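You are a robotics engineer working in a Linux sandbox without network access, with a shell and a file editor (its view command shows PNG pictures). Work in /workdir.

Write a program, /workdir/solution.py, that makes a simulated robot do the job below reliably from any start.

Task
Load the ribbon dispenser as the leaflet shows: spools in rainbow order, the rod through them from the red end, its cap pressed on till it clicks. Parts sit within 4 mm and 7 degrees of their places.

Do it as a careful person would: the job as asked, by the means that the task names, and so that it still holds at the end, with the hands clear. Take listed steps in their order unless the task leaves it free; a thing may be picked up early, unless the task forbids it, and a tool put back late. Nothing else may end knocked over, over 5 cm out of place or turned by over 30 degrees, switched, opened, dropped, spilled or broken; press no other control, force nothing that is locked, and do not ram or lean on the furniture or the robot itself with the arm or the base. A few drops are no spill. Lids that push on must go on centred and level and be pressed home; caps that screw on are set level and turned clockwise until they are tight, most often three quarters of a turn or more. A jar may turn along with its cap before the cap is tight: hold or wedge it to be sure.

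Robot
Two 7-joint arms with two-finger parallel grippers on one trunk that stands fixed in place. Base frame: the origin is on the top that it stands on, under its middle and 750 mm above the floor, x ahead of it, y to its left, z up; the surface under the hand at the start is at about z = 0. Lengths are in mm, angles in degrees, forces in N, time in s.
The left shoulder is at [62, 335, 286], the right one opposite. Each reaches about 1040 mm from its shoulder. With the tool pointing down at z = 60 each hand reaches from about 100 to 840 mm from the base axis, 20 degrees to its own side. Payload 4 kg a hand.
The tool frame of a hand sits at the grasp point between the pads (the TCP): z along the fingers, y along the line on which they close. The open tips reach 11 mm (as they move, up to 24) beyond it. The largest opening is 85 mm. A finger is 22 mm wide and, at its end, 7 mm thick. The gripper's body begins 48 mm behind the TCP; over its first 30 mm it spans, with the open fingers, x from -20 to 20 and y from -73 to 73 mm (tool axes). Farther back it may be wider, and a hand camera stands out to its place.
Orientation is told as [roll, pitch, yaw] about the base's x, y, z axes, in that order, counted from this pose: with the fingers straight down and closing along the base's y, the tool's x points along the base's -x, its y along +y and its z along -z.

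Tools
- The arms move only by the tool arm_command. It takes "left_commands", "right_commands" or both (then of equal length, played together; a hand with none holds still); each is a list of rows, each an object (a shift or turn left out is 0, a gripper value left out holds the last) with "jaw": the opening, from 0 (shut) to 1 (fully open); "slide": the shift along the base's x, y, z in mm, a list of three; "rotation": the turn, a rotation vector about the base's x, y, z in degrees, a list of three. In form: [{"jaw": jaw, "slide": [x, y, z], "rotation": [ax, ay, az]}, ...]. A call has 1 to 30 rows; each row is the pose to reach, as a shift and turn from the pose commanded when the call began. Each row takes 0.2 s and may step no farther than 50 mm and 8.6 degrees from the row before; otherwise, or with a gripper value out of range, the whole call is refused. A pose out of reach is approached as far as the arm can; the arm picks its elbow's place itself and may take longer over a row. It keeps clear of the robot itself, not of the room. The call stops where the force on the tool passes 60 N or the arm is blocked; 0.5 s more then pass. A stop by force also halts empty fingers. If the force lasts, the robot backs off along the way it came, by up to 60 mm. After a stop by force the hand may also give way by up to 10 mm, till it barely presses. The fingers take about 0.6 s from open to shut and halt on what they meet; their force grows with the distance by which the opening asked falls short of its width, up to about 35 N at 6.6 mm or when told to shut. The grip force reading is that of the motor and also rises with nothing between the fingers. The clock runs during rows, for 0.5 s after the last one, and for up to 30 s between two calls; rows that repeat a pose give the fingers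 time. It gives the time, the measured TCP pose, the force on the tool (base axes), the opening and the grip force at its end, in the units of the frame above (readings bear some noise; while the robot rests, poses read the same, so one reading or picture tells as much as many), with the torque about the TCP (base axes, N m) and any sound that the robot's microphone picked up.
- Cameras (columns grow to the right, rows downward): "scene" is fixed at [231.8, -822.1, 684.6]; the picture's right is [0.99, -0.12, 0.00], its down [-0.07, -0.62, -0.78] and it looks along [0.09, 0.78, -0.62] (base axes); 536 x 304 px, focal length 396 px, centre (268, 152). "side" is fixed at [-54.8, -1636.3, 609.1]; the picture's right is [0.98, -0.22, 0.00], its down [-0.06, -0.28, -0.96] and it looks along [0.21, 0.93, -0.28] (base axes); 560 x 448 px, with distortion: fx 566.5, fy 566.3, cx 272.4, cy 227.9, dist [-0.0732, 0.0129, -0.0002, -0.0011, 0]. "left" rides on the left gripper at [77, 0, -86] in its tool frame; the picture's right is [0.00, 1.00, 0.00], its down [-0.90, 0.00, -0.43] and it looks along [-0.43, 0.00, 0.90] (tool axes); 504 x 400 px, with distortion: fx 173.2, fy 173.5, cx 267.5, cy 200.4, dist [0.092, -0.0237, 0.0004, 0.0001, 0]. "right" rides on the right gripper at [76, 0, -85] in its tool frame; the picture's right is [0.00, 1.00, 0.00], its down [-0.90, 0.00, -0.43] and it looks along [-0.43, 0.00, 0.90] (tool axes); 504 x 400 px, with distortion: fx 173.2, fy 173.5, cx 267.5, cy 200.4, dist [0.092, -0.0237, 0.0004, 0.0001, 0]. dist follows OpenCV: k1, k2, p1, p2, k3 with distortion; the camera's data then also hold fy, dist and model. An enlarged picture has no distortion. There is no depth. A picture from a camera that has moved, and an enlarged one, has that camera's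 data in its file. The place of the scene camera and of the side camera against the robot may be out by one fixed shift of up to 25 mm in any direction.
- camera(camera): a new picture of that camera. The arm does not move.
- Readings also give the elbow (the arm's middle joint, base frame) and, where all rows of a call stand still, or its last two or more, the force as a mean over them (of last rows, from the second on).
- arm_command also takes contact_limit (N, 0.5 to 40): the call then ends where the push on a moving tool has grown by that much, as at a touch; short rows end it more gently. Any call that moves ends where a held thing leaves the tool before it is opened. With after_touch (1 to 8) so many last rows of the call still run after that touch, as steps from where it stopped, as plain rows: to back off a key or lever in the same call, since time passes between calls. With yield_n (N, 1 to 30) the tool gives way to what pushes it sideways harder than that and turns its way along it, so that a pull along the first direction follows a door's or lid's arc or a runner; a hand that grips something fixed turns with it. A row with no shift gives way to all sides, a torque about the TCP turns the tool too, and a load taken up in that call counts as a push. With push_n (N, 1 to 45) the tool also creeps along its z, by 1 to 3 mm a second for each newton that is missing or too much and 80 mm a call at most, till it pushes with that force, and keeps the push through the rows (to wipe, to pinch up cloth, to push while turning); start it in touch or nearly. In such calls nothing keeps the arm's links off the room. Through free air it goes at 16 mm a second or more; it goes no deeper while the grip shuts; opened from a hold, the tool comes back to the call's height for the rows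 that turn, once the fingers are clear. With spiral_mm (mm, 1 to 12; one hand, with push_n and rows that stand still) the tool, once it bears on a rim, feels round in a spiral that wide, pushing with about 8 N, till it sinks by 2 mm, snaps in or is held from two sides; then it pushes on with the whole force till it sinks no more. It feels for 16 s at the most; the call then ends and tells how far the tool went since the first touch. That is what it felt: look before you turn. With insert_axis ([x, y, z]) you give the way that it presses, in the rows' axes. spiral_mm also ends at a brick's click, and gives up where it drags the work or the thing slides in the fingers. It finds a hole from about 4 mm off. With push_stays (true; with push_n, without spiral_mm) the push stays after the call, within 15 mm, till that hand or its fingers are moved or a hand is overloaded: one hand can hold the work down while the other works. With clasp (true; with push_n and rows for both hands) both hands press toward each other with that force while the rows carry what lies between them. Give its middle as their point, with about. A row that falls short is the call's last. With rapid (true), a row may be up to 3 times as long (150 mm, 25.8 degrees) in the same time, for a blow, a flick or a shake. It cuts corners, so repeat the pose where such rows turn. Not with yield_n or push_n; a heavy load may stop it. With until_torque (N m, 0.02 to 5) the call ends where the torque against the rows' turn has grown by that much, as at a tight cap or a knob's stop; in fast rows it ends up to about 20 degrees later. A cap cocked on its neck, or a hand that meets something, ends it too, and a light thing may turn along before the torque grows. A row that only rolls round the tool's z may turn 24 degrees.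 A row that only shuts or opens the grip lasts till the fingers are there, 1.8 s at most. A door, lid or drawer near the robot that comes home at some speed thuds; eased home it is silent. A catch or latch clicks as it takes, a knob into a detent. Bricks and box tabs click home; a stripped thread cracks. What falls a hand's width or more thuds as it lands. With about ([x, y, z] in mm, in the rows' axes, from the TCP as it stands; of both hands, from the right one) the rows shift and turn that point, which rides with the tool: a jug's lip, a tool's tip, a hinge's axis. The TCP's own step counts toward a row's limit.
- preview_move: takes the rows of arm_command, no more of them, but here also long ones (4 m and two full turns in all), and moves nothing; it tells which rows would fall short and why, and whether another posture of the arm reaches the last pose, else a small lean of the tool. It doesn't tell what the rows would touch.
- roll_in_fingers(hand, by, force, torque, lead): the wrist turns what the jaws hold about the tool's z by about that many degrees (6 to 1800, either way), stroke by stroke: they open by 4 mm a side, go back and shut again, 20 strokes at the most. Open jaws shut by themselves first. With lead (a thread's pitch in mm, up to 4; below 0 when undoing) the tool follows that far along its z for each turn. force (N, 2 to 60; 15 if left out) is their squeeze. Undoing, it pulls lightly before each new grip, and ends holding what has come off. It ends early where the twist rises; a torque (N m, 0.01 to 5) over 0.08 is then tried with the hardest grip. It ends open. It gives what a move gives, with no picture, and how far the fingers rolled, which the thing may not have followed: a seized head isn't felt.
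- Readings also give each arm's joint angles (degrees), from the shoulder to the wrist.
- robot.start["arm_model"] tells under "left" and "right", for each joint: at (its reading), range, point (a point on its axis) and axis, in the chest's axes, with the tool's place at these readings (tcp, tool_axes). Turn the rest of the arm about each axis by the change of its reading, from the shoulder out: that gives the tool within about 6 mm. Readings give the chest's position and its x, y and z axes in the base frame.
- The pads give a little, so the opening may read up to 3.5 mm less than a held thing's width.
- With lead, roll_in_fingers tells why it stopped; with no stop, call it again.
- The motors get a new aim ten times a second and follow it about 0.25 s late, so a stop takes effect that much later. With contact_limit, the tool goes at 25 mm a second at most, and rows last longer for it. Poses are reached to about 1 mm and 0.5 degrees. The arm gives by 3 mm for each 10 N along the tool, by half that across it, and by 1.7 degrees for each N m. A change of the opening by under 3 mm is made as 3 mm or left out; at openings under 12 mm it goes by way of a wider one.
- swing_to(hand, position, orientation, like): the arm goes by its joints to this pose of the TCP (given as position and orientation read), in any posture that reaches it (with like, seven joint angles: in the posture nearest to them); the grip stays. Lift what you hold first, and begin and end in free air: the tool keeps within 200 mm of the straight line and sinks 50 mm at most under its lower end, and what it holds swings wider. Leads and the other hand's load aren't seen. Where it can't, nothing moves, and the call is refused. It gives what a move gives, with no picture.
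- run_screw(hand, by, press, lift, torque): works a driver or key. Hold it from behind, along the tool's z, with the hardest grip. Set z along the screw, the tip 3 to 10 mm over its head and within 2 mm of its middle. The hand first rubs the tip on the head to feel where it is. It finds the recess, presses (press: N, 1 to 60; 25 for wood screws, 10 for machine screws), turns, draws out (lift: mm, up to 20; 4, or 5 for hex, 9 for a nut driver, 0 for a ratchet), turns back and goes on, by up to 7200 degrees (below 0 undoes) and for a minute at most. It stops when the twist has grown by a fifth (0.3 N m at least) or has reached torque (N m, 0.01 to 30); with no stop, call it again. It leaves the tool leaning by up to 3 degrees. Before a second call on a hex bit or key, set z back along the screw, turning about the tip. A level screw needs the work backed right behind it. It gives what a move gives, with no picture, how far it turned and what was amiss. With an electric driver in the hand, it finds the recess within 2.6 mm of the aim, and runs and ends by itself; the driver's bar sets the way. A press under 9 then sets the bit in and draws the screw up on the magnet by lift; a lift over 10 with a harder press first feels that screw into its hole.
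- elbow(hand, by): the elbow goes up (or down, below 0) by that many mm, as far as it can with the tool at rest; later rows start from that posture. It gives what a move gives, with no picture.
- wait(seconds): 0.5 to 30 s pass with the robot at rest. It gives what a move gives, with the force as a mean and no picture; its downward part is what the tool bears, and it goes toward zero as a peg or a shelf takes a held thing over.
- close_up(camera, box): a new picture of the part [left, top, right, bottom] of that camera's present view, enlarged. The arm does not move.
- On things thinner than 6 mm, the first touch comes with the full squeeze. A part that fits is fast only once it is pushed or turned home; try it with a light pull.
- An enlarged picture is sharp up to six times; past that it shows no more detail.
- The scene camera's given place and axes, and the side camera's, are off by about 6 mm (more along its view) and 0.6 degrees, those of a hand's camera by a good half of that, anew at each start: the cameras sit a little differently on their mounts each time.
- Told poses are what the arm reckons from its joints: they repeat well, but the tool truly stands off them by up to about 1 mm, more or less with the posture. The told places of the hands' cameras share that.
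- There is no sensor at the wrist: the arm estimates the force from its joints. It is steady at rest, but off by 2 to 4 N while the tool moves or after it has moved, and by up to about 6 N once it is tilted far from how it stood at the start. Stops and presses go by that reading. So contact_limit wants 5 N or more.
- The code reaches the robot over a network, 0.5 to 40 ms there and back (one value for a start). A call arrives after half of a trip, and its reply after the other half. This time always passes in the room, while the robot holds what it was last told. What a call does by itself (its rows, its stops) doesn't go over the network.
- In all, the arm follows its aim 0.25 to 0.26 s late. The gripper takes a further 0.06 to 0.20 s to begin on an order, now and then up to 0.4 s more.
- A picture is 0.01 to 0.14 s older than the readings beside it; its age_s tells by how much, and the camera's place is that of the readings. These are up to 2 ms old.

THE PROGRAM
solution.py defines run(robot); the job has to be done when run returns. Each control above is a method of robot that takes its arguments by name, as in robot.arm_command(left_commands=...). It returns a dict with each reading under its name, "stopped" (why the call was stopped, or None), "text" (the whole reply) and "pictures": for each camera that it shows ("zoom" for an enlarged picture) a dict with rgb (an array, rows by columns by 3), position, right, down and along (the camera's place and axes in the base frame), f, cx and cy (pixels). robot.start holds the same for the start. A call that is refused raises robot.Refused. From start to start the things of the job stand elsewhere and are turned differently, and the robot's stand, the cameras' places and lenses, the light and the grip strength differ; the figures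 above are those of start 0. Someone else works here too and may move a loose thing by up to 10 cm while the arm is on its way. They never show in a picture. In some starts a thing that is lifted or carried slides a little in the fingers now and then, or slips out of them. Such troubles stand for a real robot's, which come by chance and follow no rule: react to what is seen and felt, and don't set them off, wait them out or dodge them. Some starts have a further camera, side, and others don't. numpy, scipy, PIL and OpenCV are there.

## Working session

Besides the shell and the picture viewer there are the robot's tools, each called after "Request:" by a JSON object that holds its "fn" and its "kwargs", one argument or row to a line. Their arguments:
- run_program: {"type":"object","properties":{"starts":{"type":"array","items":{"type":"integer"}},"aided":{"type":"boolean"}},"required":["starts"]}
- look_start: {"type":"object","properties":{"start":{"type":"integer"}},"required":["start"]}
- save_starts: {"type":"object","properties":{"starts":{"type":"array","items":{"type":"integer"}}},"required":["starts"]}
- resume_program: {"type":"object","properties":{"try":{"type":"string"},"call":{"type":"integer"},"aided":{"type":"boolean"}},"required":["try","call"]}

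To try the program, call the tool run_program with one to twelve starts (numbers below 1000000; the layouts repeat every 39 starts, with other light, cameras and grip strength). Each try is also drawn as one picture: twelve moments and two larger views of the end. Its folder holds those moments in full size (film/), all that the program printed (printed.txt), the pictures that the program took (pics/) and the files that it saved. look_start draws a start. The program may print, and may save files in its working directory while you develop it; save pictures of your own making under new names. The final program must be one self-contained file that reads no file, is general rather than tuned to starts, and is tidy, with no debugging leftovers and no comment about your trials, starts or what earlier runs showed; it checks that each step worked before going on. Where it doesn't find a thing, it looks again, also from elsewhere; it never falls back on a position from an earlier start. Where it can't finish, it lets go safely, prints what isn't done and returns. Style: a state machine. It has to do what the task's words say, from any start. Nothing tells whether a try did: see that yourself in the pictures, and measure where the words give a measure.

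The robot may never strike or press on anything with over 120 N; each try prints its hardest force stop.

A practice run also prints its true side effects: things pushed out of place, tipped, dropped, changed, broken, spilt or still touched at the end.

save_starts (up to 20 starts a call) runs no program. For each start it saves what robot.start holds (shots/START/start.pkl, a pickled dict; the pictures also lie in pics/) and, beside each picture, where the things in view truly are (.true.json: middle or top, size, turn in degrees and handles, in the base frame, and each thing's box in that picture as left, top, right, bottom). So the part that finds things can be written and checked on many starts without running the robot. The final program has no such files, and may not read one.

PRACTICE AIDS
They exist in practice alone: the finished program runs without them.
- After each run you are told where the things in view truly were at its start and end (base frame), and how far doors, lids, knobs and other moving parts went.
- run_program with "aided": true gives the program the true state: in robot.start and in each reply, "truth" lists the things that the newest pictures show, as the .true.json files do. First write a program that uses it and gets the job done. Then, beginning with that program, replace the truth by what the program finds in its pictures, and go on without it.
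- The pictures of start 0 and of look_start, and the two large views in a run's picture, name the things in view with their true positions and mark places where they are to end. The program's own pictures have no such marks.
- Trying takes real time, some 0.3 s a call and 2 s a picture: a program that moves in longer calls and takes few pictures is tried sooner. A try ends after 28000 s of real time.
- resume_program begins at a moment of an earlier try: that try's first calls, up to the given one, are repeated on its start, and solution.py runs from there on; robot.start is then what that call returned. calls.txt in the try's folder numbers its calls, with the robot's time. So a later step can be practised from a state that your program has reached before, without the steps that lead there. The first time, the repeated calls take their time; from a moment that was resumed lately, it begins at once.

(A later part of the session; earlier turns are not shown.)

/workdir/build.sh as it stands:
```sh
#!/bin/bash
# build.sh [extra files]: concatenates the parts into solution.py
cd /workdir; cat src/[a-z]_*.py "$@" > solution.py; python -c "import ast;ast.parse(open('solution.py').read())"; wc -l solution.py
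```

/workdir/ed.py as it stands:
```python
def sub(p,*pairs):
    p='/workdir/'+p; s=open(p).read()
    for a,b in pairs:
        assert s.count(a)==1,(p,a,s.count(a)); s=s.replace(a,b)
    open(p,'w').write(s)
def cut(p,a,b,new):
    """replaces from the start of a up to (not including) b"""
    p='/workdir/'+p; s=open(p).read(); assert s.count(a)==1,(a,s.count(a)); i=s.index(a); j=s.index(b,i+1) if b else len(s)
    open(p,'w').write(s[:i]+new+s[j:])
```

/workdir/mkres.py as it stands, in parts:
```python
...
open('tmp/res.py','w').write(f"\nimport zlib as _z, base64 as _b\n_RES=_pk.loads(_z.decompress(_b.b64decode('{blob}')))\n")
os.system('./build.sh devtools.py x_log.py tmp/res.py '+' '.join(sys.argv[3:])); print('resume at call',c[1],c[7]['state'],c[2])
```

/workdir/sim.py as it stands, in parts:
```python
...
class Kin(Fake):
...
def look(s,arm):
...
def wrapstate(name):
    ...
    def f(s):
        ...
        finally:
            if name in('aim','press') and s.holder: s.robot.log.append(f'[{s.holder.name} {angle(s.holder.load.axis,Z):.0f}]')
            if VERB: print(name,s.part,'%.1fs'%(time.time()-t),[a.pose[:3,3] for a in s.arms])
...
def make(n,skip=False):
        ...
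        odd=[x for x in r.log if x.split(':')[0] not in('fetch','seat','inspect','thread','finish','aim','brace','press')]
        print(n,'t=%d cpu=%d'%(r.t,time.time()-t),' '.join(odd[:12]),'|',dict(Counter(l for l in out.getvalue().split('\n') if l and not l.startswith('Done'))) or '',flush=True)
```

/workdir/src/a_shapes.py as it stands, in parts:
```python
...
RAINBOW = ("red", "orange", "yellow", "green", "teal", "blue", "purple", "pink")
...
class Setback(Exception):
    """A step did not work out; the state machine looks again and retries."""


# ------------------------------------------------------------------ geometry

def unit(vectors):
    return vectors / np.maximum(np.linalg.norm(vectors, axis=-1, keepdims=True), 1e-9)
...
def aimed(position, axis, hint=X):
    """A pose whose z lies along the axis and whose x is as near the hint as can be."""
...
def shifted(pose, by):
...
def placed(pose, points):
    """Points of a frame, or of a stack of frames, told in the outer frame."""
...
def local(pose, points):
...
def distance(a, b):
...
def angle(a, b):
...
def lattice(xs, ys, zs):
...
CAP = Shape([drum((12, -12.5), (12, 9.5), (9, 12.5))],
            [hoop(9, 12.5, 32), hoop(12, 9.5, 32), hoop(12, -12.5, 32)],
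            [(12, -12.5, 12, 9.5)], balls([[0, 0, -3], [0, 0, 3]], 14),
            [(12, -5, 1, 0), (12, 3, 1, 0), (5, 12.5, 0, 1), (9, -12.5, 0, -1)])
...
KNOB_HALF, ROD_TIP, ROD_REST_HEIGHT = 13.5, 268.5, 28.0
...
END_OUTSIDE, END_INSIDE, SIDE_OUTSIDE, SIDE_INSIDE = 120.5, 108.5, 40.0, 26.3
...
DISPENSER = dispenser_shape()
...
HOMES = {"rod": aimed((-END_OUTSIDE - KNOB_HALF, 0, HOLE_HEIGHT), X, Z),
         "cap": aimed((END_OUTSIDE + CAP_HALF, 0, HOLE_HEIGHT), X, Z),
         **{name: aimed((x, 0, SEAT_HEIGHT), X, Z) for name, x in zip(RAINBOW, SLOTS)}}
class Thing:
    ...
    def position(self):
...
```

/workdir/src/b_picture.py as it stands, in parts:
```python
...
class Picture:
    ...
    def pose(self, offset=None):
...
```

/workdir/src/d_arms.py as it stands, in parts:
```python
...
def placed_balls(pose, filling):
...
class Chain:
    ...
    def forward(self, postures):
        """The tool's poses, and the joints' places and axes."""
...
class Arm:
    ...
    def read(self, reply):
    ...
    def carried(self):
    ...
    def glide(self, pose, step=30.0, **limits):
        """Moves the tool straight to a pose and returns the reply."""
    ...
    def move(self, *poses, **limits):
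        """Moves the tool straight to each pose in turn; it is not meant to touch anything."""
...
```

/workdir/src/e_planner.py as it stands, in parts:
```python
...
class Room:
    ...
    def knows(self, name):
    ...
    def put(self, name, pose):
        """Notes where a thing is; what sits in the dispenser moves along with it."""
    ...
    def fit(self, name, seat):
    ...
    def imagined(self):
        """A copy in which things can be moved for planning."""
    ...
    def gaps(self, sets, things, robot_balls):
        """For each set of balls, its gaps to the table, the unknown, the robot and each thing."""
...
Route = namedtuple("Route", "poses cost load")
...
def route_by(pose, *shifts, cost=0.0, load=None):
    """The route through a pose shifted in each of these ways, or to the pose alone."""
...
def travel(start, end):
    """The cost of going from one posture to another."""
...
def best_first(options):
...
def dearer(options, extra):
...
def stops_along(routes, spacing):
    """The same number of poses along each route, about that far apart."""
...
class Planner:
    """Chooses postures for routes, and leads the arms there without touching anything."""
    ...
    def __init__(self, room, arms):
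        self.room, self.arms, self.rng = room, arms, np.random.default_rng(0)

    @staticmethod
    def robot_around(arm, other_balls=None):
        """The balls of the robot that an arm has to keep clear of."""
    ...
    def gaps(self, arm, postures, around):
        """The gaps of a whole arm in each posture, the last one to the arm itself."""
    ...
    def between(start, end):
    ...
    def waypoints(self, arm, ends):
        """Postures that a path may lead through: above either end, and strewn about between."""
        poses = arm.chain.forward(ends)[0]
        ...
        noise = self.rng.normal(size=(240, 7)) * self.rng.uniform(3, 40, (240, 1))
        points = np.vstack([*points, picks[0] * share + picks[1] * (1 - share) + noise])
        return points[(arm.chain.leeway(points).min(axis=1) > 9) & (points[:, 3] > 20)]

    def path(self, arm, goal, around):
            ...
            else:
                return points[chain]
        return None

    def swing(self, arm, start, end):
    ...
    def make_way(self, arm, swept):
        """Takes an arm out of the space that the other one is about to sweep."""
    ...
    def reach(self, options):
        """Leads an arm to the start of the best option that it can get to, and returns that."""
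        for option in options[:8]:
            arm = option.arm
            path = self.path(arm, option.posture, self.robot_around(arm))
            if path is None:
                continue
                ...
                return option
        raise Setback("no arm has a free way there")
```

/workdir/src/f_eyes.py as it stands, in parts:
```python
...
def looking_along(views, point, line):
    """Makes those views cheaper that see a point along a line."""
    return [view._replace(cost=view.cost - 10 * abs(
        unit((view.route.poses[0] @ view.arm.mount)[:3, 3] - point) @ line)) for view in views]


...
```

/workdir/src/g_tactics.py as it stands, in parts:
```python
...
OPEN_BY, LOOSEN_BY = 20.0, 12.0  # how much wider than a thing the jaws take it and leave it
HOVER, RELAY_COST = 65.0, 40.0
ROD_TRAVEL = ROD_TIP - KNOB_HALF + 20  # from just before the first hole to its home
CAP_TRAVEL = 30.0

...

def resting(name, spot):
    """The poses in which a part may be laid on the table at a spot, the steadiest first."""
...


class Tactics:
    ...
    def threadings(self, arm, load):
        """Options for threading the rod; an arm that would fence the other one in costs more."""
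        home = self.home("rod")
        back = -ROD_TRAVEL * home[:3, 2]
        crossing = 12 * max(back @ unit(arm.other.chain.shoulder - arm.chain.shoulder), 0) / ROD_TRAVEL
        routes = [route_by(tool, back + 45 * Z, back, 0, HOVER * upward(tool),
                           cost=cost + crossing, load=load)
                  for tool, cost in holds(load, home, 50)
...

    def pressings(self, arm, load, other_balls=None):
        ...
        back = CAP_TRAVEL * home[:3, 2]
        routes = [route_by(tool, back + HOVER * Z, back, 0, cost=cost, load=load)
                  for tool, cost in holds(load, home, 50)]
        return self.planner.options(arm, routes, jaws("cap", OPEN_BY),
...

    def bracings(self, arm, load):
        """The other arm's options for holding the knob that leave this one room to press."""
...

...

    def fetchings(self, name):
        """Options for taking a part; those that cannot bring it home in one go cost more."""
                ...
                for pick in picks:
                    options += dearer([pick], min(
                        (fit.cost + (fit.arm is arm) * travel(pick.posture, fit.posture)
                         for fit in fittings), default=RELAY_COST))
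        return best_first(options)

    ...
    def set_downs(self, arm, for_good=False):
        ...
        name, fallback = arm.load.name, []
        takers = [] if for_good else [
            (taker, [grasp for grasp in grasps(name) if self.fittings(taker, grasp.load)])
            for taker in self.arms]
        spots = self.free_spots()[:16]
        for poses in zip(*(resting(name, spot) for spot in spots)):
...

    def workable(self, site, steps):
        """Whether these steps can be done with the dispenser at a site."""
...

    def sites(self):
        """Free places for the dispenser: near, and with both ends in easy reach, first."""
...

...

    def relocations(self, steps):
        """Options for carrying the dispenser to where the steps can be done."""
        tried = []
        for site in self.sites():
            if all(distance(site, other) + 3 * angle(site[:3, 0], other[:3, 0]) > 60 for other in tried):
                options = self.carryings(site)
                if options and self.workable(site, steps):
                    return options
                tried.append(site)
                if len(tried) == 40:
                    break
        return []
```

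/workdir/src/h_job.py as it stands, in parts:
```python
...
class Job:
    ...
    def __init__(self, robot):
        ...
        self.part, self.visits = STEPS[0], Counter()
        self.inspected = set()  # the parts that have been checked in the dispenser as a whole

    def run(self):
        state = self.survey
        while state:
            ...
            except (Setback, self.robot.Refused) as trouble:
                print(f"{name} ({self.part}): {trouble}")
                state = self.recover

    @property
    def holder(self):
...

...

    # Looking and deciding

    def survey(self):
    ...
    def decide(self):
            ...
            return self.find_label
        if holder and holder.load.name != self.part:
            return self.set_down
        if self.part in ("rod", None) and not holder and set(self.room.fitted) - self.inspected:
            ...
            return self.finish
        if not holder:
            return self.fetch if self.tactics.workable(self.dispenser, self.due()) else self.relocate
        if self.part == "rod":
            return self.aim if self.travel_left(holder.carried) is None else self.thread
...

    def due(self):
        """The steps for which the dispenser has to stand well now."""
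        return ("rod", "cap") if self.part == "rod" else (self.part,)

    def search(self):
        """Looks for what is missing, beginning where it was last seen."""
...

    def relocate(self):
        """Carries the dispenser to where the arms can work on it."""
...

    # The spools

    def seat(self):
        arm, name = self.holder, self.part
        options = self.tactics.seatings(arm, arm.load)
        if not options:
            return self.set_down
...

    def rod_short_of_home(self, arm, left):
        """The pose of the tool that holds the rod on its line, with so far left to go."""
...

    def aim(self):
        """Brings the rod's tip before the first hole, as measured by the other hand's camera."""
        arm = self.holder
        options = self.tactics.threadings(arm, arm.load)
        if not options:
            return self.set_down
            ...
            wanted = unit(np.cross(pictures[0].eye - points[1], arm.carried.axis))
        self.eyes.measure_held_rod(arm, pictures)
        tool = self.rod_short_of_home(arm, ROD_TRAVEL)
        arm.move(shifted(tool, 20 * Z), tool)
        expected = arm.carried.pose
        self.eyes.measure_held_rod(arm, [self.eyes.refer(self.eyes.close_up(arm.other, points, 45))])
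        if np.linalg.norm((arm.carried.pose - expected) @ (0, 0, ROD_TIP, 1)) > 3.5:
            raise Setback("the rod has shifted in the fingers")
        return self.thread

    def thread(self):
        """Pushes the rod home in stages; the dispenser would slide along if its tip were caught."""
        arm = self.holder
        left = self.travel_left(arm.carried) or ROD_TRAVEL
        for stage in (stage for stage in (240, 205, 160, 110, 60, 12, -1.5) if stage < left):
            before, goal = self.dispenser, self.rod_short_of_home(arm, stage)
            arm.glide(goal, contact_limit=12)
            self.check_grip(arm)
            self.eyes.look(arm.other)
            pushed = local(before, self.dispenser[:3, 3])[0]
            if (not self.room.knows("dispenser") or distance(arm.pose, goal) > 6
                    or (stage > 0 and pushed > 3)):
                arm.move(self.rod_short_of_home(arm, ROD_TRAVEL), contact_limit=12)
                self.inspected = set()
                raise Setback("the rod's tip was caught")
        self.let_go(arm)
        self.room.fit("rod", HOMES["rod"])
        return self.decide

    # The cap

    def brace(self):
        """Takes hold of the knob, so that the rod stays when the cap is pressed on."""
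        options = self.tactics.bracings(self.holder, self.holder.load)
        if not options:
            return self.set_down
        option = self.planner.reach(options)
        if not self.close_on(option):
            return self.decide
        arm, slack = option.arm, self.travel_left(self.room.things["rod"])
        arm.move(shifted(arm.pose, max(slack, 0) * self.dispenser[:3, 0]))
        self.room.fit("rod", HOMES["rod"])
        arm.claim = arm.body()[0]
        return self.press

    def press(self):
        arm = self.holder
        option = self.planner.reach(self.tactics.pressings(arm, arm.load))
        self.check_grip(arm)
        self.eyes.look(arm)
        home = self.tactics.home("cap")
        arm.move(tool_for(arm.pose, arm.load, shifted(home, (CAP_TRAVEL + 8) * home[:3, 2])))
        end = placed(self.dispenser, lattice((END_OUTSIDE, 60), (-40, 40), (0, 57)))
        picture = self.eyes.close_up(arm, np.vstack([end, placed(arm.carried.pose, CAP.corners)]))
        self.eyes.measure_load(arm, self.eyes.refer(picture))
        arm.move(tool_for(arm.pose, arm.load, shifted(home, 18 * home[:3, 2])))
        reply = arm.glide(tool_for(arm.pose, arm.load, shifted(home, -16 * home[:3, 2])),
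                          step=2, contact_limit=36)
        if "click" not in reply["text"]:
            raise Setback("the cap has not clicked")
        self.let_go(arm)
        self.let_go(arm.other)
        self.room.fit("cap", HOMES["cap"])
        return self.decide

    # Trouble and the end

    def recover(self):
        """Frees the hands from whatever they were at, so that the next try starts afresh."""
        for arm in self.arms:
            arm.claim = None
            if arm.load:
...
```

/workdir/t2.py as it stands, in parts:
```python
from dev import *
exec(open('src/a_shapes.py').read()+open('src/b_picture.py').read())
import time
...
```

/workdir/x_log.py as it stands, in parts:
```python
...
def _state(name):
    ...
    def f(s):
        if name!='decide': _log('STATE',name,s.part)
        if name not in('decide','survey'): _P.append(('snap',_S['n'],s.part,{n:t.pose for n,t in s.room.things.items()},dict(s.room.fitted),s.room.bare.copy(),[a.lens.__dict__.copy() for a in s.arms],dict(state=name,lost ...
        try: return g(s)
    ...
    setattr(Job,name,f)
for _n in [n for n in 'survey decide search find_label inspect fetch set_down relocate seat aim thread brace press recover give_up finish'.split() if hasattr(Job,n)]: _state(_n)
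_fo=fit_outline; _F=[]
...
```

```bash
cd /workdir && cat > tmp/e1.py <<'EOF'
from ed import *
sub('src/e_planner.py',
('''        raise Setback("no arm has a free way there")
''','''        raise Setback("no arm has a free way there")

    def reach_both(self, first, second):
        """Leads both arms to their options, in an order that fences neither of them in."""
        for one, other in ((first, second), (second, first)):
            one.arm.claim = other.arm.claim = None
            with suppress(Setback):
                for option in (one, other):
                    self.reach([option])
                    option.arm.claim = option.arm.body()[0]
                return
        raise Setback("the arms are in each other's way")
'''))
cut('src/g_tactics.py','    def bracings(','    def fetchings','''    def cappings(self, arm, load):
        """Pairs of options, for pressing the cap on and for holding the knob meanwhile."""
        pairs = []
        if self.pressings(arm, load):
            for brace in self.picks(arm.other, grasps("rod"), self.home("rod"))[::4]:
                postures = np.array([brace.posture, brace.last])
                body = arm.other.body(postures, jaws("rod", OPEN_BY)).reshape(-1, 4)
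                pairs += [(press._replace(cost=press.cost + brace.cost), brace)
                          for press in self.pressings(arm, load, body)[:1]]
                if len(pairs) == 3:
                    break
        return sorted(pairs, key=lambda pair: pair[0].cost)

    def fittings(self, arm, load):
        if load.name == "cap":
            return [press for press, _ in self.cappings(arm, load)]
        return self.threadings(arm, load) if load.name == "rod" else self.seatings(arm, load)

''')
sub('src/g_tactics.py',('(fit.cost + (fit.arm is arm) * travel(pick.posture, fit.posture)\n                         for fit in fittings), default=RELAY_COST))',
'(fit.cost + travel(pick.posture, fit.posture) for fit in fittings),\n                        default=RELAY_COST))'))
cut('src/h_job.py','    def brace(self):','    # Trouble and the end','''    def brace(self):
        """Takes hold of the knob, so that the rod stays when the cap is pressed on."""
        pairs = self.tactics.cappings(self.holder, self.holder.load)
        if not pairs:
            return self.set_down
        press, brace = pairs[(self.visits["brace", "cap"] - 1) % len(pairs)]
        self.planner.reach_both(press, brace)
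        self.check_grip(press.arm)
        if not self.close_on(brace):
            raise Setback("the knob is not where it was")
        slack = max(self.travel_left(self.room.things["rod"]), 0)
        brace.arm.move(shifted(brace.arm.pose, slack * self.dispenser[:3, 0]))
        self.room.fit("rod", HOMES["rod"])
        return self.press

    def press(self):
        """Presses the cap onto the rod's tip until the microphone hears it snap."""
        arm = self.holder
        self.eyes.look(arm)
        if "dispenser" not in self.eyes.confirmed:
            raise Setback("the dispenser cannot be made out")
        arm.move(self.short_of_home(arm, CAP_TRAVEL + 8))
        self.check_grip(arm)
        end = placed(self.dispenser, lattice((END_OUTSIDE, 60), (-40, 40), (0, 57)))
        picture = self.eyes.close_up(arm, np.vstack([end, placed(arm.carried.pose, CAP.corners)]))
        self.eyes.measure_load(arm, self.eyes.refer(picture))
        arm.move(self.short_of_home(arm, 18))
        idle, snapped = arm.force, False
        for beyond in (8, 14, 20, 26):
            reply = arm.glide(self.short_of_home(arm, -beyond), step=2, contact_limit=35)
            snapped = any(word in str(reply.get("heard")) for word in ("snap", "click"))
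            if snapped or np.linalg.norm(arm.force - idle) > 30:
                break
        print(arm.force - idle, beyond)
        arm.glide(self.short_of_home(arm, 0), step=4)
        if not snapped:
            arm.glide(self.short_of_home(arm, CAP_TRAVEL), step=2, contact_limit=10)
            if distance(arm.pose, self.short_of_home(arm, CAP_TRAVEL)) < 12:
                raise Setback("the cap has not snapped on")
            arm.glide(self.short_of_home(arm, 0), step=4)
        self.let_go(arm)
        self.let_go(arm.other)
        self.room.fit("cap", HOMES["cap"])
        return self.decide

''')
cut('src/h_job.py','    def rod_short_of_home','    def aim(self)','')
sub('src/h_job.py',('''    # Looking and deciding
''','''    def short_of_home(self, arm, left):
        """The pose of the tool that holds the rod or the cap in line, with so far left to go."""
        name = arm.load.name
        home = self.tactics.home(name)
        return tool_for(arm.pose, arm.load, shifted(home, (left if name == "cap" else -left) * home[:3, 2]))

    # Looking and deciding
'''))
s=open('src/h_job.py').read().replace('rod_short_of_home','short_of_home'); open('src/h_job.py','w').write(s)
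sub('sim.py',("if name in('aim','press') and s.holder:","if name in('aim','brace') and s.holder:"),("' '.join(odd[:12])","' '.join(odd[:7])"))
EOF
./py tmp/e1.py; cat > simall.sh <<'EOF'
export OMP_NUM_THREADS=1 OPENBLAS_NUM_THREADS=1; cd /workdir
(./py sim.py $1 $(seq 0 2 38) > tmp/s0.txt 2>&1 &  ./py sim.py $1 $(seq 1 2 38) > tmp/s1.txt 2>&1; wait); sort -n tmp/s0.txt tmp/s1.txt > tmp/s.txt
grep -E "recover|set_down|relocate|Error|cpu=[0-9]{3}" tmp/s.txt | cut -c1-230; wc -l < tmp/s.txt
EOF
sed -i '/print(arm.force - idle, beyond)/d' src/h_job.py; bash simall.sh -s
```

```text
3 t=135 cpu=13 relocate:rod [left 90] [right 120] | 
9 t=145 cpu=151 [left 90] recover:rod [left 90] recover:rod [left 90] recover:rod [left 90] | {'aim (rod): no arm has a free way there': 3, "brace (cap): the arms are in each other's way": 1}
11 t=127 cpu=7 relocate:rod [right 60] [right 135] | 
15 t=107 cpu=15 relocate:rod [left 90] [right 135] | 
20 t=105 cpu=4 relocate:rod [left 90] [left 135] | 
27 t=124 cpu=9 relocate:rod [left 90] [right 120] | 
33 t=112 cpu=6 relocate:rod [left 90] [right 120] | 
34 t=139 cpu=18 relocate:rod [left 60] [left 120] recover:cap [left 120] recover:cap [left 120] | {"brace (cap): the arms are in each other's way": 8, 'Not done: cap': 1}
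39
```

```bash
cd /workdir && cat > tmp/t6.py <<'EOF'
from sim import *
n=int(sys.argv[1]); r,job=make(n,True)
D=job.dispenser; print('disp',D[:3,3],D[:3,0],[a.chain.shoulder for a in job.arms])
P=Planner.path
def path(s,arm,goal,around):
    t=time.time(); o=P(s,arm,goal,around)
    if r.state==sys.argv[2]: print('  path',arm.name,arm.posture.round(),'->',goal.round(),arm.chain.forward(goal[None])[0][0,:3,3].round(),None if o is None else len(o),s.gaps(arm,np.array([arm.posture,goal]),around)[:,[1,2,-1]].round().tolist(),'%.1f'%(time.time()-t))
    return o
Planner.path=path
Job.recover=lambda s:None
job.run(); D=job.dispenser; print('disp',D[:3,3],D[:3,0],[(a.pose[:3,3],a.chain.forward(a.posture[None])[1][0,3]) for a in job.arms])
EOF
export OMP_NUM_THREADS=1 OPENBLAS_NUM_THREADS=1; ./py tmp/t6.py 34 brace | cut -c1-220 & ./py tmp/t6.py 9 aim > tmp/o.txt; wait; cut -c1-220 tmp/o.txt | head -14
```

```text
disp [ 187. -188.    0.] [-0.7 -0.7 -0. ] [array([ 59.7, 330. , 285.8]), array([  59.9, -330. ,  285.8])]
  path left [ 64.  56.  -0.  94.  61. -41. -30.] -> [133.  63.  46.  67.  -0.  73.  24.] [  21. -222.  113.] None [[156.0, 47.0, 230.0], [31.0, 11.0, 281.0]] 0.6
  path right [ 29.  28.  79.  86. 152. -88. -61.] -> [55. 44.  0. 85. -5. 81. -8.] [254.   4. 121.] 3 [[202.0, 258.0, 221.0], [311.0, 144.0, 243.0]] 0.1
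  path left [ 64.  56.  -0.  94.  61. -41. -30.] -> [ 41.  14.  74. 122. -17.  55.  22.] [342. 433. 200.] 3 [[156.0, 47.0, 230.0], [41.0, 256.0, 170.0]] 0.1
  path right [ 29.  28.  79.  86. 152. -88. -61.] -> [55. 44.  0. 85. -5. 81. -8.] [254.   4. 121.] 3 [[202.0, 258.0, 221.0], [311.0, 144.0, 243.0]] 0.1
  path left [ 41.  14.  74. 122. -17.  55.  22.] -> [133.  63.  46.  67.  -0.  73.  24.] [  21. -222.  113.] None [[41.0, 210.0, 170.0], [31.0, 11.0, 281.0]] 0.3
brace (cap): the arms are in each other's way
disp [ 150. -100.    0.] [-0.7 -0.7  0. ] [(array([341.6, 432.6, 200. ]), array([147.4, 266.2, 692.5])), (array([254.4,   4.4, 120.8]), array([231., -91., 587.]))]
disp [169. -33.   0.] [-0.7 -0.8 -0. ] [array([ 59.8, 330. , 285.7]), array([  60. , -330. ,  285.7])]
  path left [ 63.  34.  35. 107. -26.  47.  59.] -> [ 13.  35.   0. 102.   8.  56. 112.] [442. 276.  98.] 3 [[128.0, 207.0, 206.0], [109.0, 202.0, 214.0]] 0.0
  path left [ 63.  34.  35. 107. -26.  47.  59.] -> [ 13.  35.   0. 102.   8.  56. 112.] [442. 276.  98.] 3 [[128.0, 207.0, 206.0], [109.0, 202.0, 214.0]] 0.0
  path right [  31.   29.   64.   81.  -26.   85. -148.] -> [  95.   34.    0.   95.   31.   68. -158.] [170.  94. 173.] 3 [[150.0, 234.0, 213.0], [242.0, 31.0, 228.0]] 1.3
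  path right [  31.   29.   64.   81.  -26.   85. -148.] -> [  95.   34.    0.   95.   31.   68. -158.] [170.  94. 173.] None [[150.0, 234.0, 213.0], [242.0, 31.0, 228.0]] 2.7
  path right [  31.   29.   64.   81.  -26.   85. -148.] -> [  73.   30.  -39.   96.   44.   83. -110.] [140.  73. 239.] None [[150.0, 234.0, 213.0], [207.0, 34.0, 220.0]] 2.9
  path right [  31.   29.   64.   81.  -26.   85. -148.] -> [  98.   29.    0.   90.   28.   78. -154.] [146.  94. 239.] None [[150.0, 234.0, 213.0], [218.0, 36.0, 215.0]] 2.2
  path right [  31.   29.   64.   81.  -26.   85. -148.] -> [100.  24.   0.  97.  30.  73. -96.] [140.  73. 239.] 4 [[150.0, 234.0, 213.0], [207.0, 17.0, 224.0]] 1.0
  path right [  31.   29.   64.   81.  -26.   85. -148.] -> [100.  24.   0.  97.  30.  73. -96.] [140.  73. 239.] None [[150.0, 234.0, 213.0], [207.0, 17.0, 224.0]] 2.5
  path right [  31.   29.   64.   81.  -26.   85. -148.] -> [  96.   36.    0.   79.   26.   87. -133.] [146. 113. 233.] None [[150.0, 234.0, 213.0], [206.0, 17.0, 220.0]] 1.1
  path right [  31.   29.   64.   81.  -26.   85. -148.] -> [  94.   39.    0.   87.   28.   76. -137.] [167. 101. 167.] None [[150.0, 234.0, 213.0], [223.0, 20.0, 233.0]] 2.2
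  path right [  31.   29.   64.   81.  -26.   85. -148.] -> [  74.   38.  -32.   95. -134.  -78.    8.] [170.  94. 173.] None [[150.0, 234.0, 213.0], [242.0, 31.0, 213.0]] 4.7
  path right [  31.   29.   64.   81.  -26.   85. -148.] -> [  4.  33.   0. 116. 130. -71. -30.] [328. -85. 184.] 4 [[150.0, 234.0, 213.0], [270.0, 37.0, 186.0]] 2.3
  path right [  31.   29.   64.   81.  -26.   85. -148.] -> [  4.  33.   0. 116. 130. -71. -30.] [328. -85. 184.] 3 [[150.0, 234.0, 213.0], [270.0, 37.0, 186.0]] 0.4
```

```bash
cd /workdir && cat > tmp/t7.py <<'EOF'
from sim import *
for n in map(int,sys.argv[1:]):
    r,job=make(n,True); T=job.tactics; D=job.dispenser; out=[]
    for name in('rod','cap'):
        o=sorted([(f.cost+g.cost,a.name[0]) for g in grasps(name) for a in job.arms for f in T.fittings(a,g.load)]); out.append('%.0f%s'%o[0] if o else '--'); job.room.fit(name,HOMES[name])
    print(n,'(%d,%d,%d)'%(*D[:2,3],np.degrees(np.arctan2(D[1,0],D[0,0]))),*out)
EOF
export OMP_NUM_THREADS=1 OPENBLAS_NUM_THREADS=1; (./py tmp/t7.py $(seq 0 2 38) > tmp/s0.txt & ./py tmp/t7.py $(seq 1 2 38) > tmp/s1.txt; wait); sort -n tmp/s0.txt tmp/s1.txt | paste - - - -
```

```text
0 (332,-74,-78) 6l 6r	1 (495,98,-163) 11l 7r	2 (258,-143,-77) 13l 7r	3 (174,-89,43) -- 9r
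4 (330,-141,-79) 6l 6r	5 (326,-16,-78) 6l 7r	6 (260,-70,-79) 9l 7r	7 (330,-141,-79) 6l 6r
8 (326,-54,-77) 7l 7r	9 (169,-33,-131) 3l 8l	10 (306,-165,-66) 13l 6r	11 (228,-99,126) 3r --
12 (134,-177,160) 4r 12l	13 (330,-70,-79) 6l 7r	14 (324,-143,-80) 6l 7r	15 (126,-142,-66) -- --
16 (337,-75,-75) 7l 6r	17 (234,-85,-81) 14l 8r	18 (495,152,-160) 9l 6r	19 (51,-159,-136) 3l 10r
20 (501,104,-167) -- 6r	21 (462,163,48) 10r 7l	22 (288,-154,-76) 8l 6r	23 (284,3,-89) 5l 8r
24 (494,98,-164) 11l 7r	25 (268,-148,-85) 7l 7r	26 (494,119,-162) 11l 6r	27 (539,115,-166) -- 6r
28 (250,-73,124) 4r 9r	29 (334,-157,-78) 6l 6r	30 (325,-83,-74) 7l 6r	31 (312,-156,-79) 7l 6r
32 (330,-141,-79) 6l 6r	33 (504,105,-166) -- 6r	34 (187,-188,-135) 6l --	35 (276,-125,-76) 9l 7r
36 (295,-35,-79) 7l 7r	37 (333,-75,-79) 6l 6r	38 (454,310,36) 6r 8l	
```

```bash
cd /workdir && cat > tmp/e1.py <<'EOF'
from ed import *
sub('src/e_planner.py',
('''        self.room, self.arms, self.rng = room, arms, np.random.default_rng(0)
''','''        self.room, self.arms, self.rng = room, arms, np.random.default_rng(0)
        self.trodden = {arm: arm.posture[None] for arm in arms}  # postures on the latest paths
'''),
('''        """Postures that a path may lead through: above either end, and strewn about between."""''',
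'''        """Postures that a path may lead through: above either end, strewn between, or trodden."""'''),
('''        points = np.vstack([*points, picks[0] * share + picks[1] * (1 - share) + noise])
''','''        strewn = picks[0] * share + picks[1] * (1 - share) + noise
        points = np.vstack([*points, strewn, self.trodden[arm]])
'''),
('''            else:
                return points[chain]
''','''            else:
                self.trodden[arm] = np.vstack([self.trodden[arm][-40:], points[chain[1:-1]]])
                return points[chain]
'''),
('''        for option in options[:8]:
            arm = option.arm
            path = self.path(arm, option.posture, self.robot_around(arm))
''','''        tried = []
        for option in options:
            arm = option.arm
            if len(tried) == 8:
                break
            if any(arm is old.arm and travel(old.posture, option.posture) < 0.4 for old in tried):
                continue
            tried.append(option)
            path = self.path(arm, option.posture, self.robot_around(arm))
'''))
sub('src/g_tactics.py',
('''def resting(name, spot):''','''def crossing(arm, pose):
    """The cost of working so far over on the other arm's side, where it fences that arm in."""
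    own, other = (np.linalg.norm(pose[:2, 3] - side.chain.shoulder[:2]) for side in (arm, arm.other))
    return max(own - other - 100, 0) / 20


def resting(name, spot):'''),
('''        """Options for threading the rod; an arm that would fence the other one in costs more."""
''',''),
('''        crossing = 12 * max(back @ unit(arm.other.chain.shoulder - arm.chain.shoulder), 0) / ROD_TRAVEL
''',''),
('cost=cost + crossing, load=load)','cost=cost + crossing(arm, shifted(home, back)), load=load)'),
('''        routes = [route_by(tool, back + HOVER * Z, back, 0, cost=cost, load=load)
''','''        extra = crossing(arm, home) + crossing(arm.other, self.home("rod"))
        routes = [route_by(tool, back + HOVER * Z, back, 0, cost=cost + extra, load=load)
'''))
cut('src/g_tactics.py','    def workable','    def sites','''    def effort(self, site, steps):
        """The cost of doing these steps with the dispenser at a site; infinite if one can't be done."""
        future, total = Tactics(self.room.imagined(), self.arms), 0.0
        future.room.put("dispenser", site)
        for name in steps:
            least = np.inf
            for grasp, arm in product(grasps(name), self.arms):
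                if least > EASY:
                    least = min([least, *(option.cost for option in future.fittings(arm, grasp.load))])
            total += least
            if np.isinf(total):
                break
            future.room.fit(name, HOMES[name])
        return total

''')
cut('src/g_tactics.py','    def relocations',None,'''    def relocations(self, steps, effort):
        """Options for carrying the dispenser to where the steps take less than this effort."""
        tried, options = [self.room.things["dispenser"].pose], []
        for site in self.sites():
            if all(distance(site, other) + 3 * angle(site[:3, 0], other[:3, 0]) > 60 for other in tried):
                tried.append(site)
                carryings = self.carryings(site)
                there = self.effort(site, steps) if carryings else np.inf
                if there < effort:
                    options += dearer(carryings[:5], 2 * there + len(tried) / 2)
                if len(tried) > (12 if options else 45) or (options and there < EASY * len(steps)):
                    break
        return best_first(options)


''')
sub('src/g_tactics.py',('HOVER, RELAY_COST = 65.0, 40.0','HOVER = 65.0\nEASY, HARD, RELAY_COST = 9.0, 28.0, 50.0  # costs of steps'))
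sub('src/h_job.py',
('''        if not holder:
            return self.fetch if self.tactics.workable(self.dispenser, self.due()) else self.relocate
''','''        if not holder:
            return self.fetch if self.visits["arrange", self.part] > self.rounds() else self.arrange
'''),
('''    def due(self):
        """The steps for which the dispenser has to stand well now."""
        return ("rod", "cap") if self.part == "rod" else (self.part,)

''','''    def rounds(self):
        """How often the present part has had setbacks three times over."""
        return self.visits["recover", self.part] // 3

'''))
cut('src/h_job.py','    def relocate(self):','    # The spools','''    def arrange(self):
        """Decides whether the dispenser stands well for the steps that are due."""
        steps = ("rod", "cap") if self.part == "rod" else (self.part,)
        effort = np.inf if self.stuck else self.tactics.effort(self.dispenser, steps)
        self.carryings = self.tactics.relocations(steps, effort - 6) if effort > HARD else []
        self.stuck = False
        return self.relocate if self.carryings else self.fetch

    def relocate(self):
        """Carries the dispenser to where the arms can work on it."""
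        option = self.planner.reach(self.carryings)
        arm, load = option.arm, option.route.load
        swept = placed_balls(stops_along([option.route], 60)[0] @ load.pose, DISPENSER.filling)
        self.planner.make_way(arm.other, swept.reshape(-1, 4) + (0, 0, 30, 30))
        if self.close_on(option):
            *_, above, down, _ = option.route.poses
            way = Route([arm.pose, shifted(arm.pose, above[:3, 3] - down[:3, 3]), above], 0, load)
            for pose in stops_along([way], 80)[0, 1:]:
                if abs(arm.gap - WIDTHS["dispenser"]) < 5:
                    arm.move(pose, step=15)
                    self.room.put("dispenser", arm.pose @ load.pose)
            arm.glide(shifted(arm.pose, down[:3, 3] - above[:3, 3]), contact_limit=8)
            self.room.put("dispenser", aimed((arm.pose @ load.pose)[:3, 3] * (1, 1, 0), Z,
                                             self.dispenser[:3, 0]))
            self.let_go(arm)
            self.eyes.look(arm)
            self.inspected = set()
        return self.decide

''')
sub('src/h_job.py',('''            return self.fetch if self.visits["arrange", self.part] > self.rounds() else self.arrange
''','''            return self.arrange
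'''),
('''    def rounds(self):
        """How often the present part has had setbacks three times over."""
        return self.visits["recover", self.part] // 3

''',''),
('''        if holder and holder.load.name != self.part:
''','''        if holder and (holder.load.name != self.part or self.stuck):
'''),
('''as a whole
''','''as a whole
        self.stuck = False      # whether the dispenser has proved to stand badly for this part
        self.carryings = []     # the options for moving it
'''),
('''                print(f"{name} ({self.part}): {trouble}")
''','''                print(f"{name} ({self.part}): {trouble}")
                self.stuck |= (isinstance(trouble, NoWay) and name in ("seat", "aim", "brace")
                               and self.visits[name, self.part] % 3 == 0)
'''))
sub('src/a_shapes.py',('''looks again and retries."""
''','''looks again and retries."""


class NoWay(Setback):
    """The arms cannot get to where a step needs them."""
'''))
sub('src/e_planner.py',('raise Setback("no arm','raise NoWay("no arm'),('raise Setback("the arms are in','raise NoWay("the arms are in'))
sub('x_log.py',("if name!='decide': _log","if name not in('decide','arrange'): _log"),("not in('decide','survey')","not in('decide','survey','relocate')"),("'survey decide search","'survey decide arrange search"))
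EOF
./py tmp/e1.py; bash simall.sh -s
```

```text
3 t=150 cpu=52 relocate:rod [left 105] [right 135] | 
9 t=120 cpu=31 [left 90] [right 120] recover:cap [right 120] | {"brace (cap): the arms are in each other's way": 1}
11 t=119 cpu=7 relocate:rod [right 90] [right 135] | 
15 t=102 cpu=9 relocate:rod [left 90] [right 135] | 
20 t=100 cpu=6 relocate:rod [left 90] [right 120] | 
27 t=121 cpu=9 relocate:rod [left 90] [right 120] | 
33 t=113 cpu=7 relocate:rod [left 90] [right 120] | 
34 t=199 cpu=22 relocate:rod [left 60] [left 120] recover:cap [left 120] recover:cap [left 120] | {"brace (cap): the arms are in each other's way": 3}
39
```

```bash
cd /workdir && cat > tmp/t8.py <<'EOF'
from sim import *
for n in map(int,sys.argv[1:]):
    r,job=make(n,True); T=job.tactics
    print({k:t.position[:2].round().tolist() for k,t in job.room.things.items() if k not in RAINBOW}); S=T.sites(); print(len(S))
    tried=[job.dispenser]
    for site in S:
        if all(distance(site, other) + 3 * angle(site[:3, 0], other[:3, 0]) > 60 for other in tried):
            tried.append(site); c=T.carryings(site)
            print('(%d,%d,%d)'%(*site[:2,3],np.degrees(np.arctan2(site[1,0],site[0,0]))),'%.0f'%c[0].cost if c else '-','%.0f'%T.effort(site,('rod','cap')),end='; ')
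            if len(tried)>30: break
    print()
EOF
export OMP_NUM_THREADS=1 OPENBLAS_NUM_THREADS=1; ./py tmp/t8.py 34 & ./py tmp/t8.py 3 > tmp/o.txt; wait; cat tmp/o.txt; grep "^34" tmp/s.txt
```

```text
{'dispenser': [187.0, -188.0], 'rod': [412.0, 33.0], 'rod rest': [430.0, -78.0], 'cap': [209.0, -391.0], 'leaflet': [532.0, -75.0]}
710
(150,-100,-135) 2 17; (200,-125,-89) 2 18; (225,-150,-105) 2 14; (225,-225,165) 2 29; (250,-200,150) 2 21; (275,-125,-89) 2 12; (200,-50,-135) 2 18; (225,-150,-75) 2 32; (200,-125,-59) 2 34; (150,-150,-149) 2 25; (150,-50,-149) 3 inf; (300,-250,150) 2 21; (200,-75,-105) 2 17; (150,-50,-119) 3 19; (275,-100,-75) 2 17; (275,-100,-105) 2 12; (150,-75,-89) 2 inf; (250,-100,-119) 2 17; (275,-200,135) 2 18; (275,-275,165) 2 30; (275,50,-135) 3 17; (275,-275,135) 2 21; (325,-300,-89) 2 16; (300,-175,-105) 2 12; (225,-275,150) - 26; (275,-125,-59) 2 31; (225,-50,-89) 2 17; (225,-100,-45) 2 inf; (250,-200,-89) 2 12; (275,-125,135) 2 12; 
{'dispenser': [174.0, -89.0], 'rod': [420.0, 148.0], 'rod rest': [441.0, 38.0], 'cap': [431.0, -241.0], 'leaflet': [543.0, 43.0]}
967
(200,-75,28) 1 35; (175,-25,43) 2 39; (175,-100,13) 1 34; (200,-125,-2) 1 28; (225,-150,13) 1 39; (175,25,58) 3 inf; (150,-125,28) 1 38; (225,25,43) 2 33; (250,-175,-2) 1 33; (225,-50,-46) 1 inf; (200,100,58) 3 inf; (225,100,43) 3 inf; (250,-50,-32) 1 inf; (200,-150,-16) 1 inf; (200,0,-32) - inf; (325,-150,-2) 1 27; (200,75,88) 3 18; (175,0,-46) - 40; (325,-100,102) 1 12; (275,50,73) 2 17; (275,-100,117) 1 13; (250,-225,-16) 1 inf; (275,125,58) 3 30; (325,-25,102) 1 12; (175,75,-16) - 33; (250,-100,133) 1 26; (325,-175,102) 1 12; (225,-125,-46) 1 inf; (300,-175,117) 1 10; (200,75,-32) - 36; 
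34 t=199 cpu=22 relocate:rod [left 60] [left 120] recover:cap [left 120] recover:cap [left 120] | {"brace (cap): the arms are in each other's way": 3}
```

View /workdir/shots/34/pics/000_scene.png

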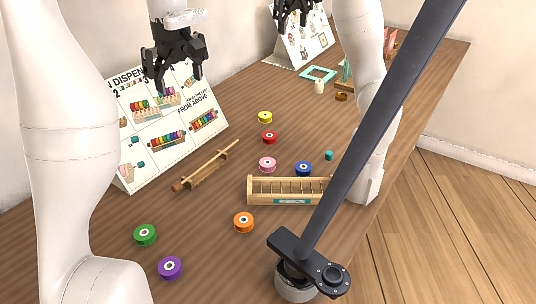

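```bash
cd /workdir && cat > tmp/e1.py <<'EOF'
from ed import *
sub('src/g_tactics.py',
('EASY, HARD, RELAY_COST = 9.0, 28.0, 50.0  # costs of steps','EASY, HARD = 7.0, 24.0  # costs; past the latter, a part or the dispenser is better moved first'),
('len(tried) / 2)','len(tried) / 4)'),('(12 if options else 45)','(25 if options else 50)'),
('''                    options += dearer([pick], min(
                        (fit.cost + travel(pick.posture, fit.posture) for fit in fittings),
                        default=RELAY_COST))
''','''                    onward = [fit.cost + travel(pick.posture, fit.posture) for fit in fittings]
                    options += dearer([pick], min([*onward, HARD + EASY]))
'''),
('''        takers = [] if for_good else [
            (taker, [grasp for grasp in grasps(name) if self.fittings(taker, grasp.load)])
            for taker in self.arms]
''','''        fits = [] if for_good else [(fit.cost, taker, grasp)
                                    for taker, grasp in product(self.arms, grasps(name))
                                    for fit in self.fittings(taker, grasp.load)[:1]]
        enough = min((cost for cost, *_ in fits), default=0) + EASY
        takers = [(taker, [grasp for cost, by, grasp in fits if by is taker and cost < enough])
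                  for taker in self.arms]
'''))
sub('src/h_job.py',
('''        options = self.tactics.seatings(arm, arm.load)
        if not options:''','''        options = self.tactics.seatings(arm, arm.load)
        if self.awkward(options):'''),
('''        options = self.tactics.threadings(arm, arm.load)
        if not options:''','''        options = self.tactics.threadings(arm, arm.load)
        if self.awkward(options):'''),
('''        if not pairs:
''','''        if self.awkward([press for press, _ in pairs]):
'''),
('''    def short_of_home(''','''    def awkward(self, options):
        """Whether the held part had better be laid down and taken anew."""
        return not options or (options[0].cost > HARD and not self.visits["set_down", self.part])

    def short_of_home('''))
cut('src/h_job.py','    def thread(self):','    # The cap','''    def thread(self):
        """Pushes the rod home in stages; the dispenser slides along if the tip is caught.

        The knob is kept a little high: on the first hole's edge, a low one would lever the tip up.
        """
        arm, catches = self.holder, 0
        left = self.travel_left(arm.carried) or ROD_TRAVEL
        while left > 0:
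            before, stage = self.dispenser, next(stage for stage in ROD_STAGES if stage < left)
            rise = (1.3 + 1.2 * catches) * min((ROD_TRAVEL - stage) / 160, 1)
            goal = shifted(self.short_of_home(arm, stage), rise * Z)
            arm.glide(goal, contact_limit=12)
            self.check_grip(arm)
            self.eyes.look(arm.other)
            pushed = local(before, self.dispenser[:3, 3])[0]
            seen = self.room.knows("dispenser")
            if seen and distance(arm.pose, goal) < 6 and (pushed < 5 or stage < 0):
                left = stage
                continue
            catches, left = catches + 1, (self.travel_left(arm.carried) or ROD_TRAVEL) + 15
            if catches > 3 or left > ROD_STAGES[0] or not seen:
                arm.move(self.short_of_home(arm, ROD_TRAVEL), contact_limit=12)
                self.inspected = set()
                raise Setback("the rod's tip was caught")
            arm.move(self.short_of_home(arm, left), contact_limit=12)
        self.let_go(arm)
        self.room.fit("rod", HOMES["rod"])
        return self.decide

''')
sub('src/g_tactics.py',('CAP_TRAVEL = 30.0','ROD_STAGES = (240, 210, 175, 140, 110, 80, 55, 32, 10, -1.5)\nCAP_TRAVEL = 30.0'))
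sub('src/h_job.py',
('''        self.eyes.measure_held_rod(arm, pictures)
        tool = self.short_of_home(arm, ROD_TRAVEL)
        arm.move(shifted(tool, 20 * Z), tool)
        expected = arm.carried.pose
''','''        self.eyes.measure_held_rod(arm, pictures)
        tool = self.short_of_home(arm, ROD_TRAVEL)
        arm.move(shifted(tool, 20 * Z), tool)
        expected, load = arm.carried.pose, arm.load
'''),
('''        if np.linalg.norm((arm.carried.pose - expected) @ (0, 0, ROD_TIP, 1)) > 3.5:
            raise Setback("the rod has shifted in the fingers")
''','''        if np.linalg.norm(local(expected, placed(arm.carried.pose, [ROD_TIP * Z]))[0, :2]) > 2.5:
            raise Setback("the rod has shifted in the fingers")
        arm.load = load
'''))
sub('src/f_eyes.py',('view.cost - 10 * abs(','view.cost - 14 * abs('))
EOF
./py tmp/e1.py; bash simall.sh
```

```text
3 t=352 cpu=33 relocate:rod [right 90] [left 135] | 
9 t=372 cpu=47 [left 90] [right 120] recover:cap [right 120] recover:cap [right 120] recover:cap | {"brace (cap): the arms are in each other's way": 3}
11 t=357 cpu=16 relocate:rod [right 90] [right 135] | 
12 t=318 cpu=14 [right 60] [right 120] set_down:cap [right 120] | 
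15 t=340 cpu=32 relocate:rod [left 90] [right 135] | 
20 t=319 cpu=13 relocate:rod [left 90] [right 120] | 
27 t=303 cpu=11 relocate:rod [left 90] [right 120] | 
33 t=312 cpu=12 relocate:rod [left 90] [right 120] | 
34 t=299 cpu=15 relocate:rod [left 90] [right 135] | 
39
```

```bash
cd /workdir && ./build.sh devtools.py x_log.py; cat > lg <<'EOF'
#!/bin/bash
# lg RUN: the notable lines of a log
for r in "$@"; do echo "== $r"; grep -E "SETBACK|LOSE|  ! |STATE (search|find_label|set_down|relocate|give_up|finish)|home\? .* False|Error|END|line [0-9]" /workdir/runs/$r/log.txt | cut -c1-${W:-170} | head -${N:-25}; done
EOF
chmod +x lg
```

```text
2359 solution.py
```

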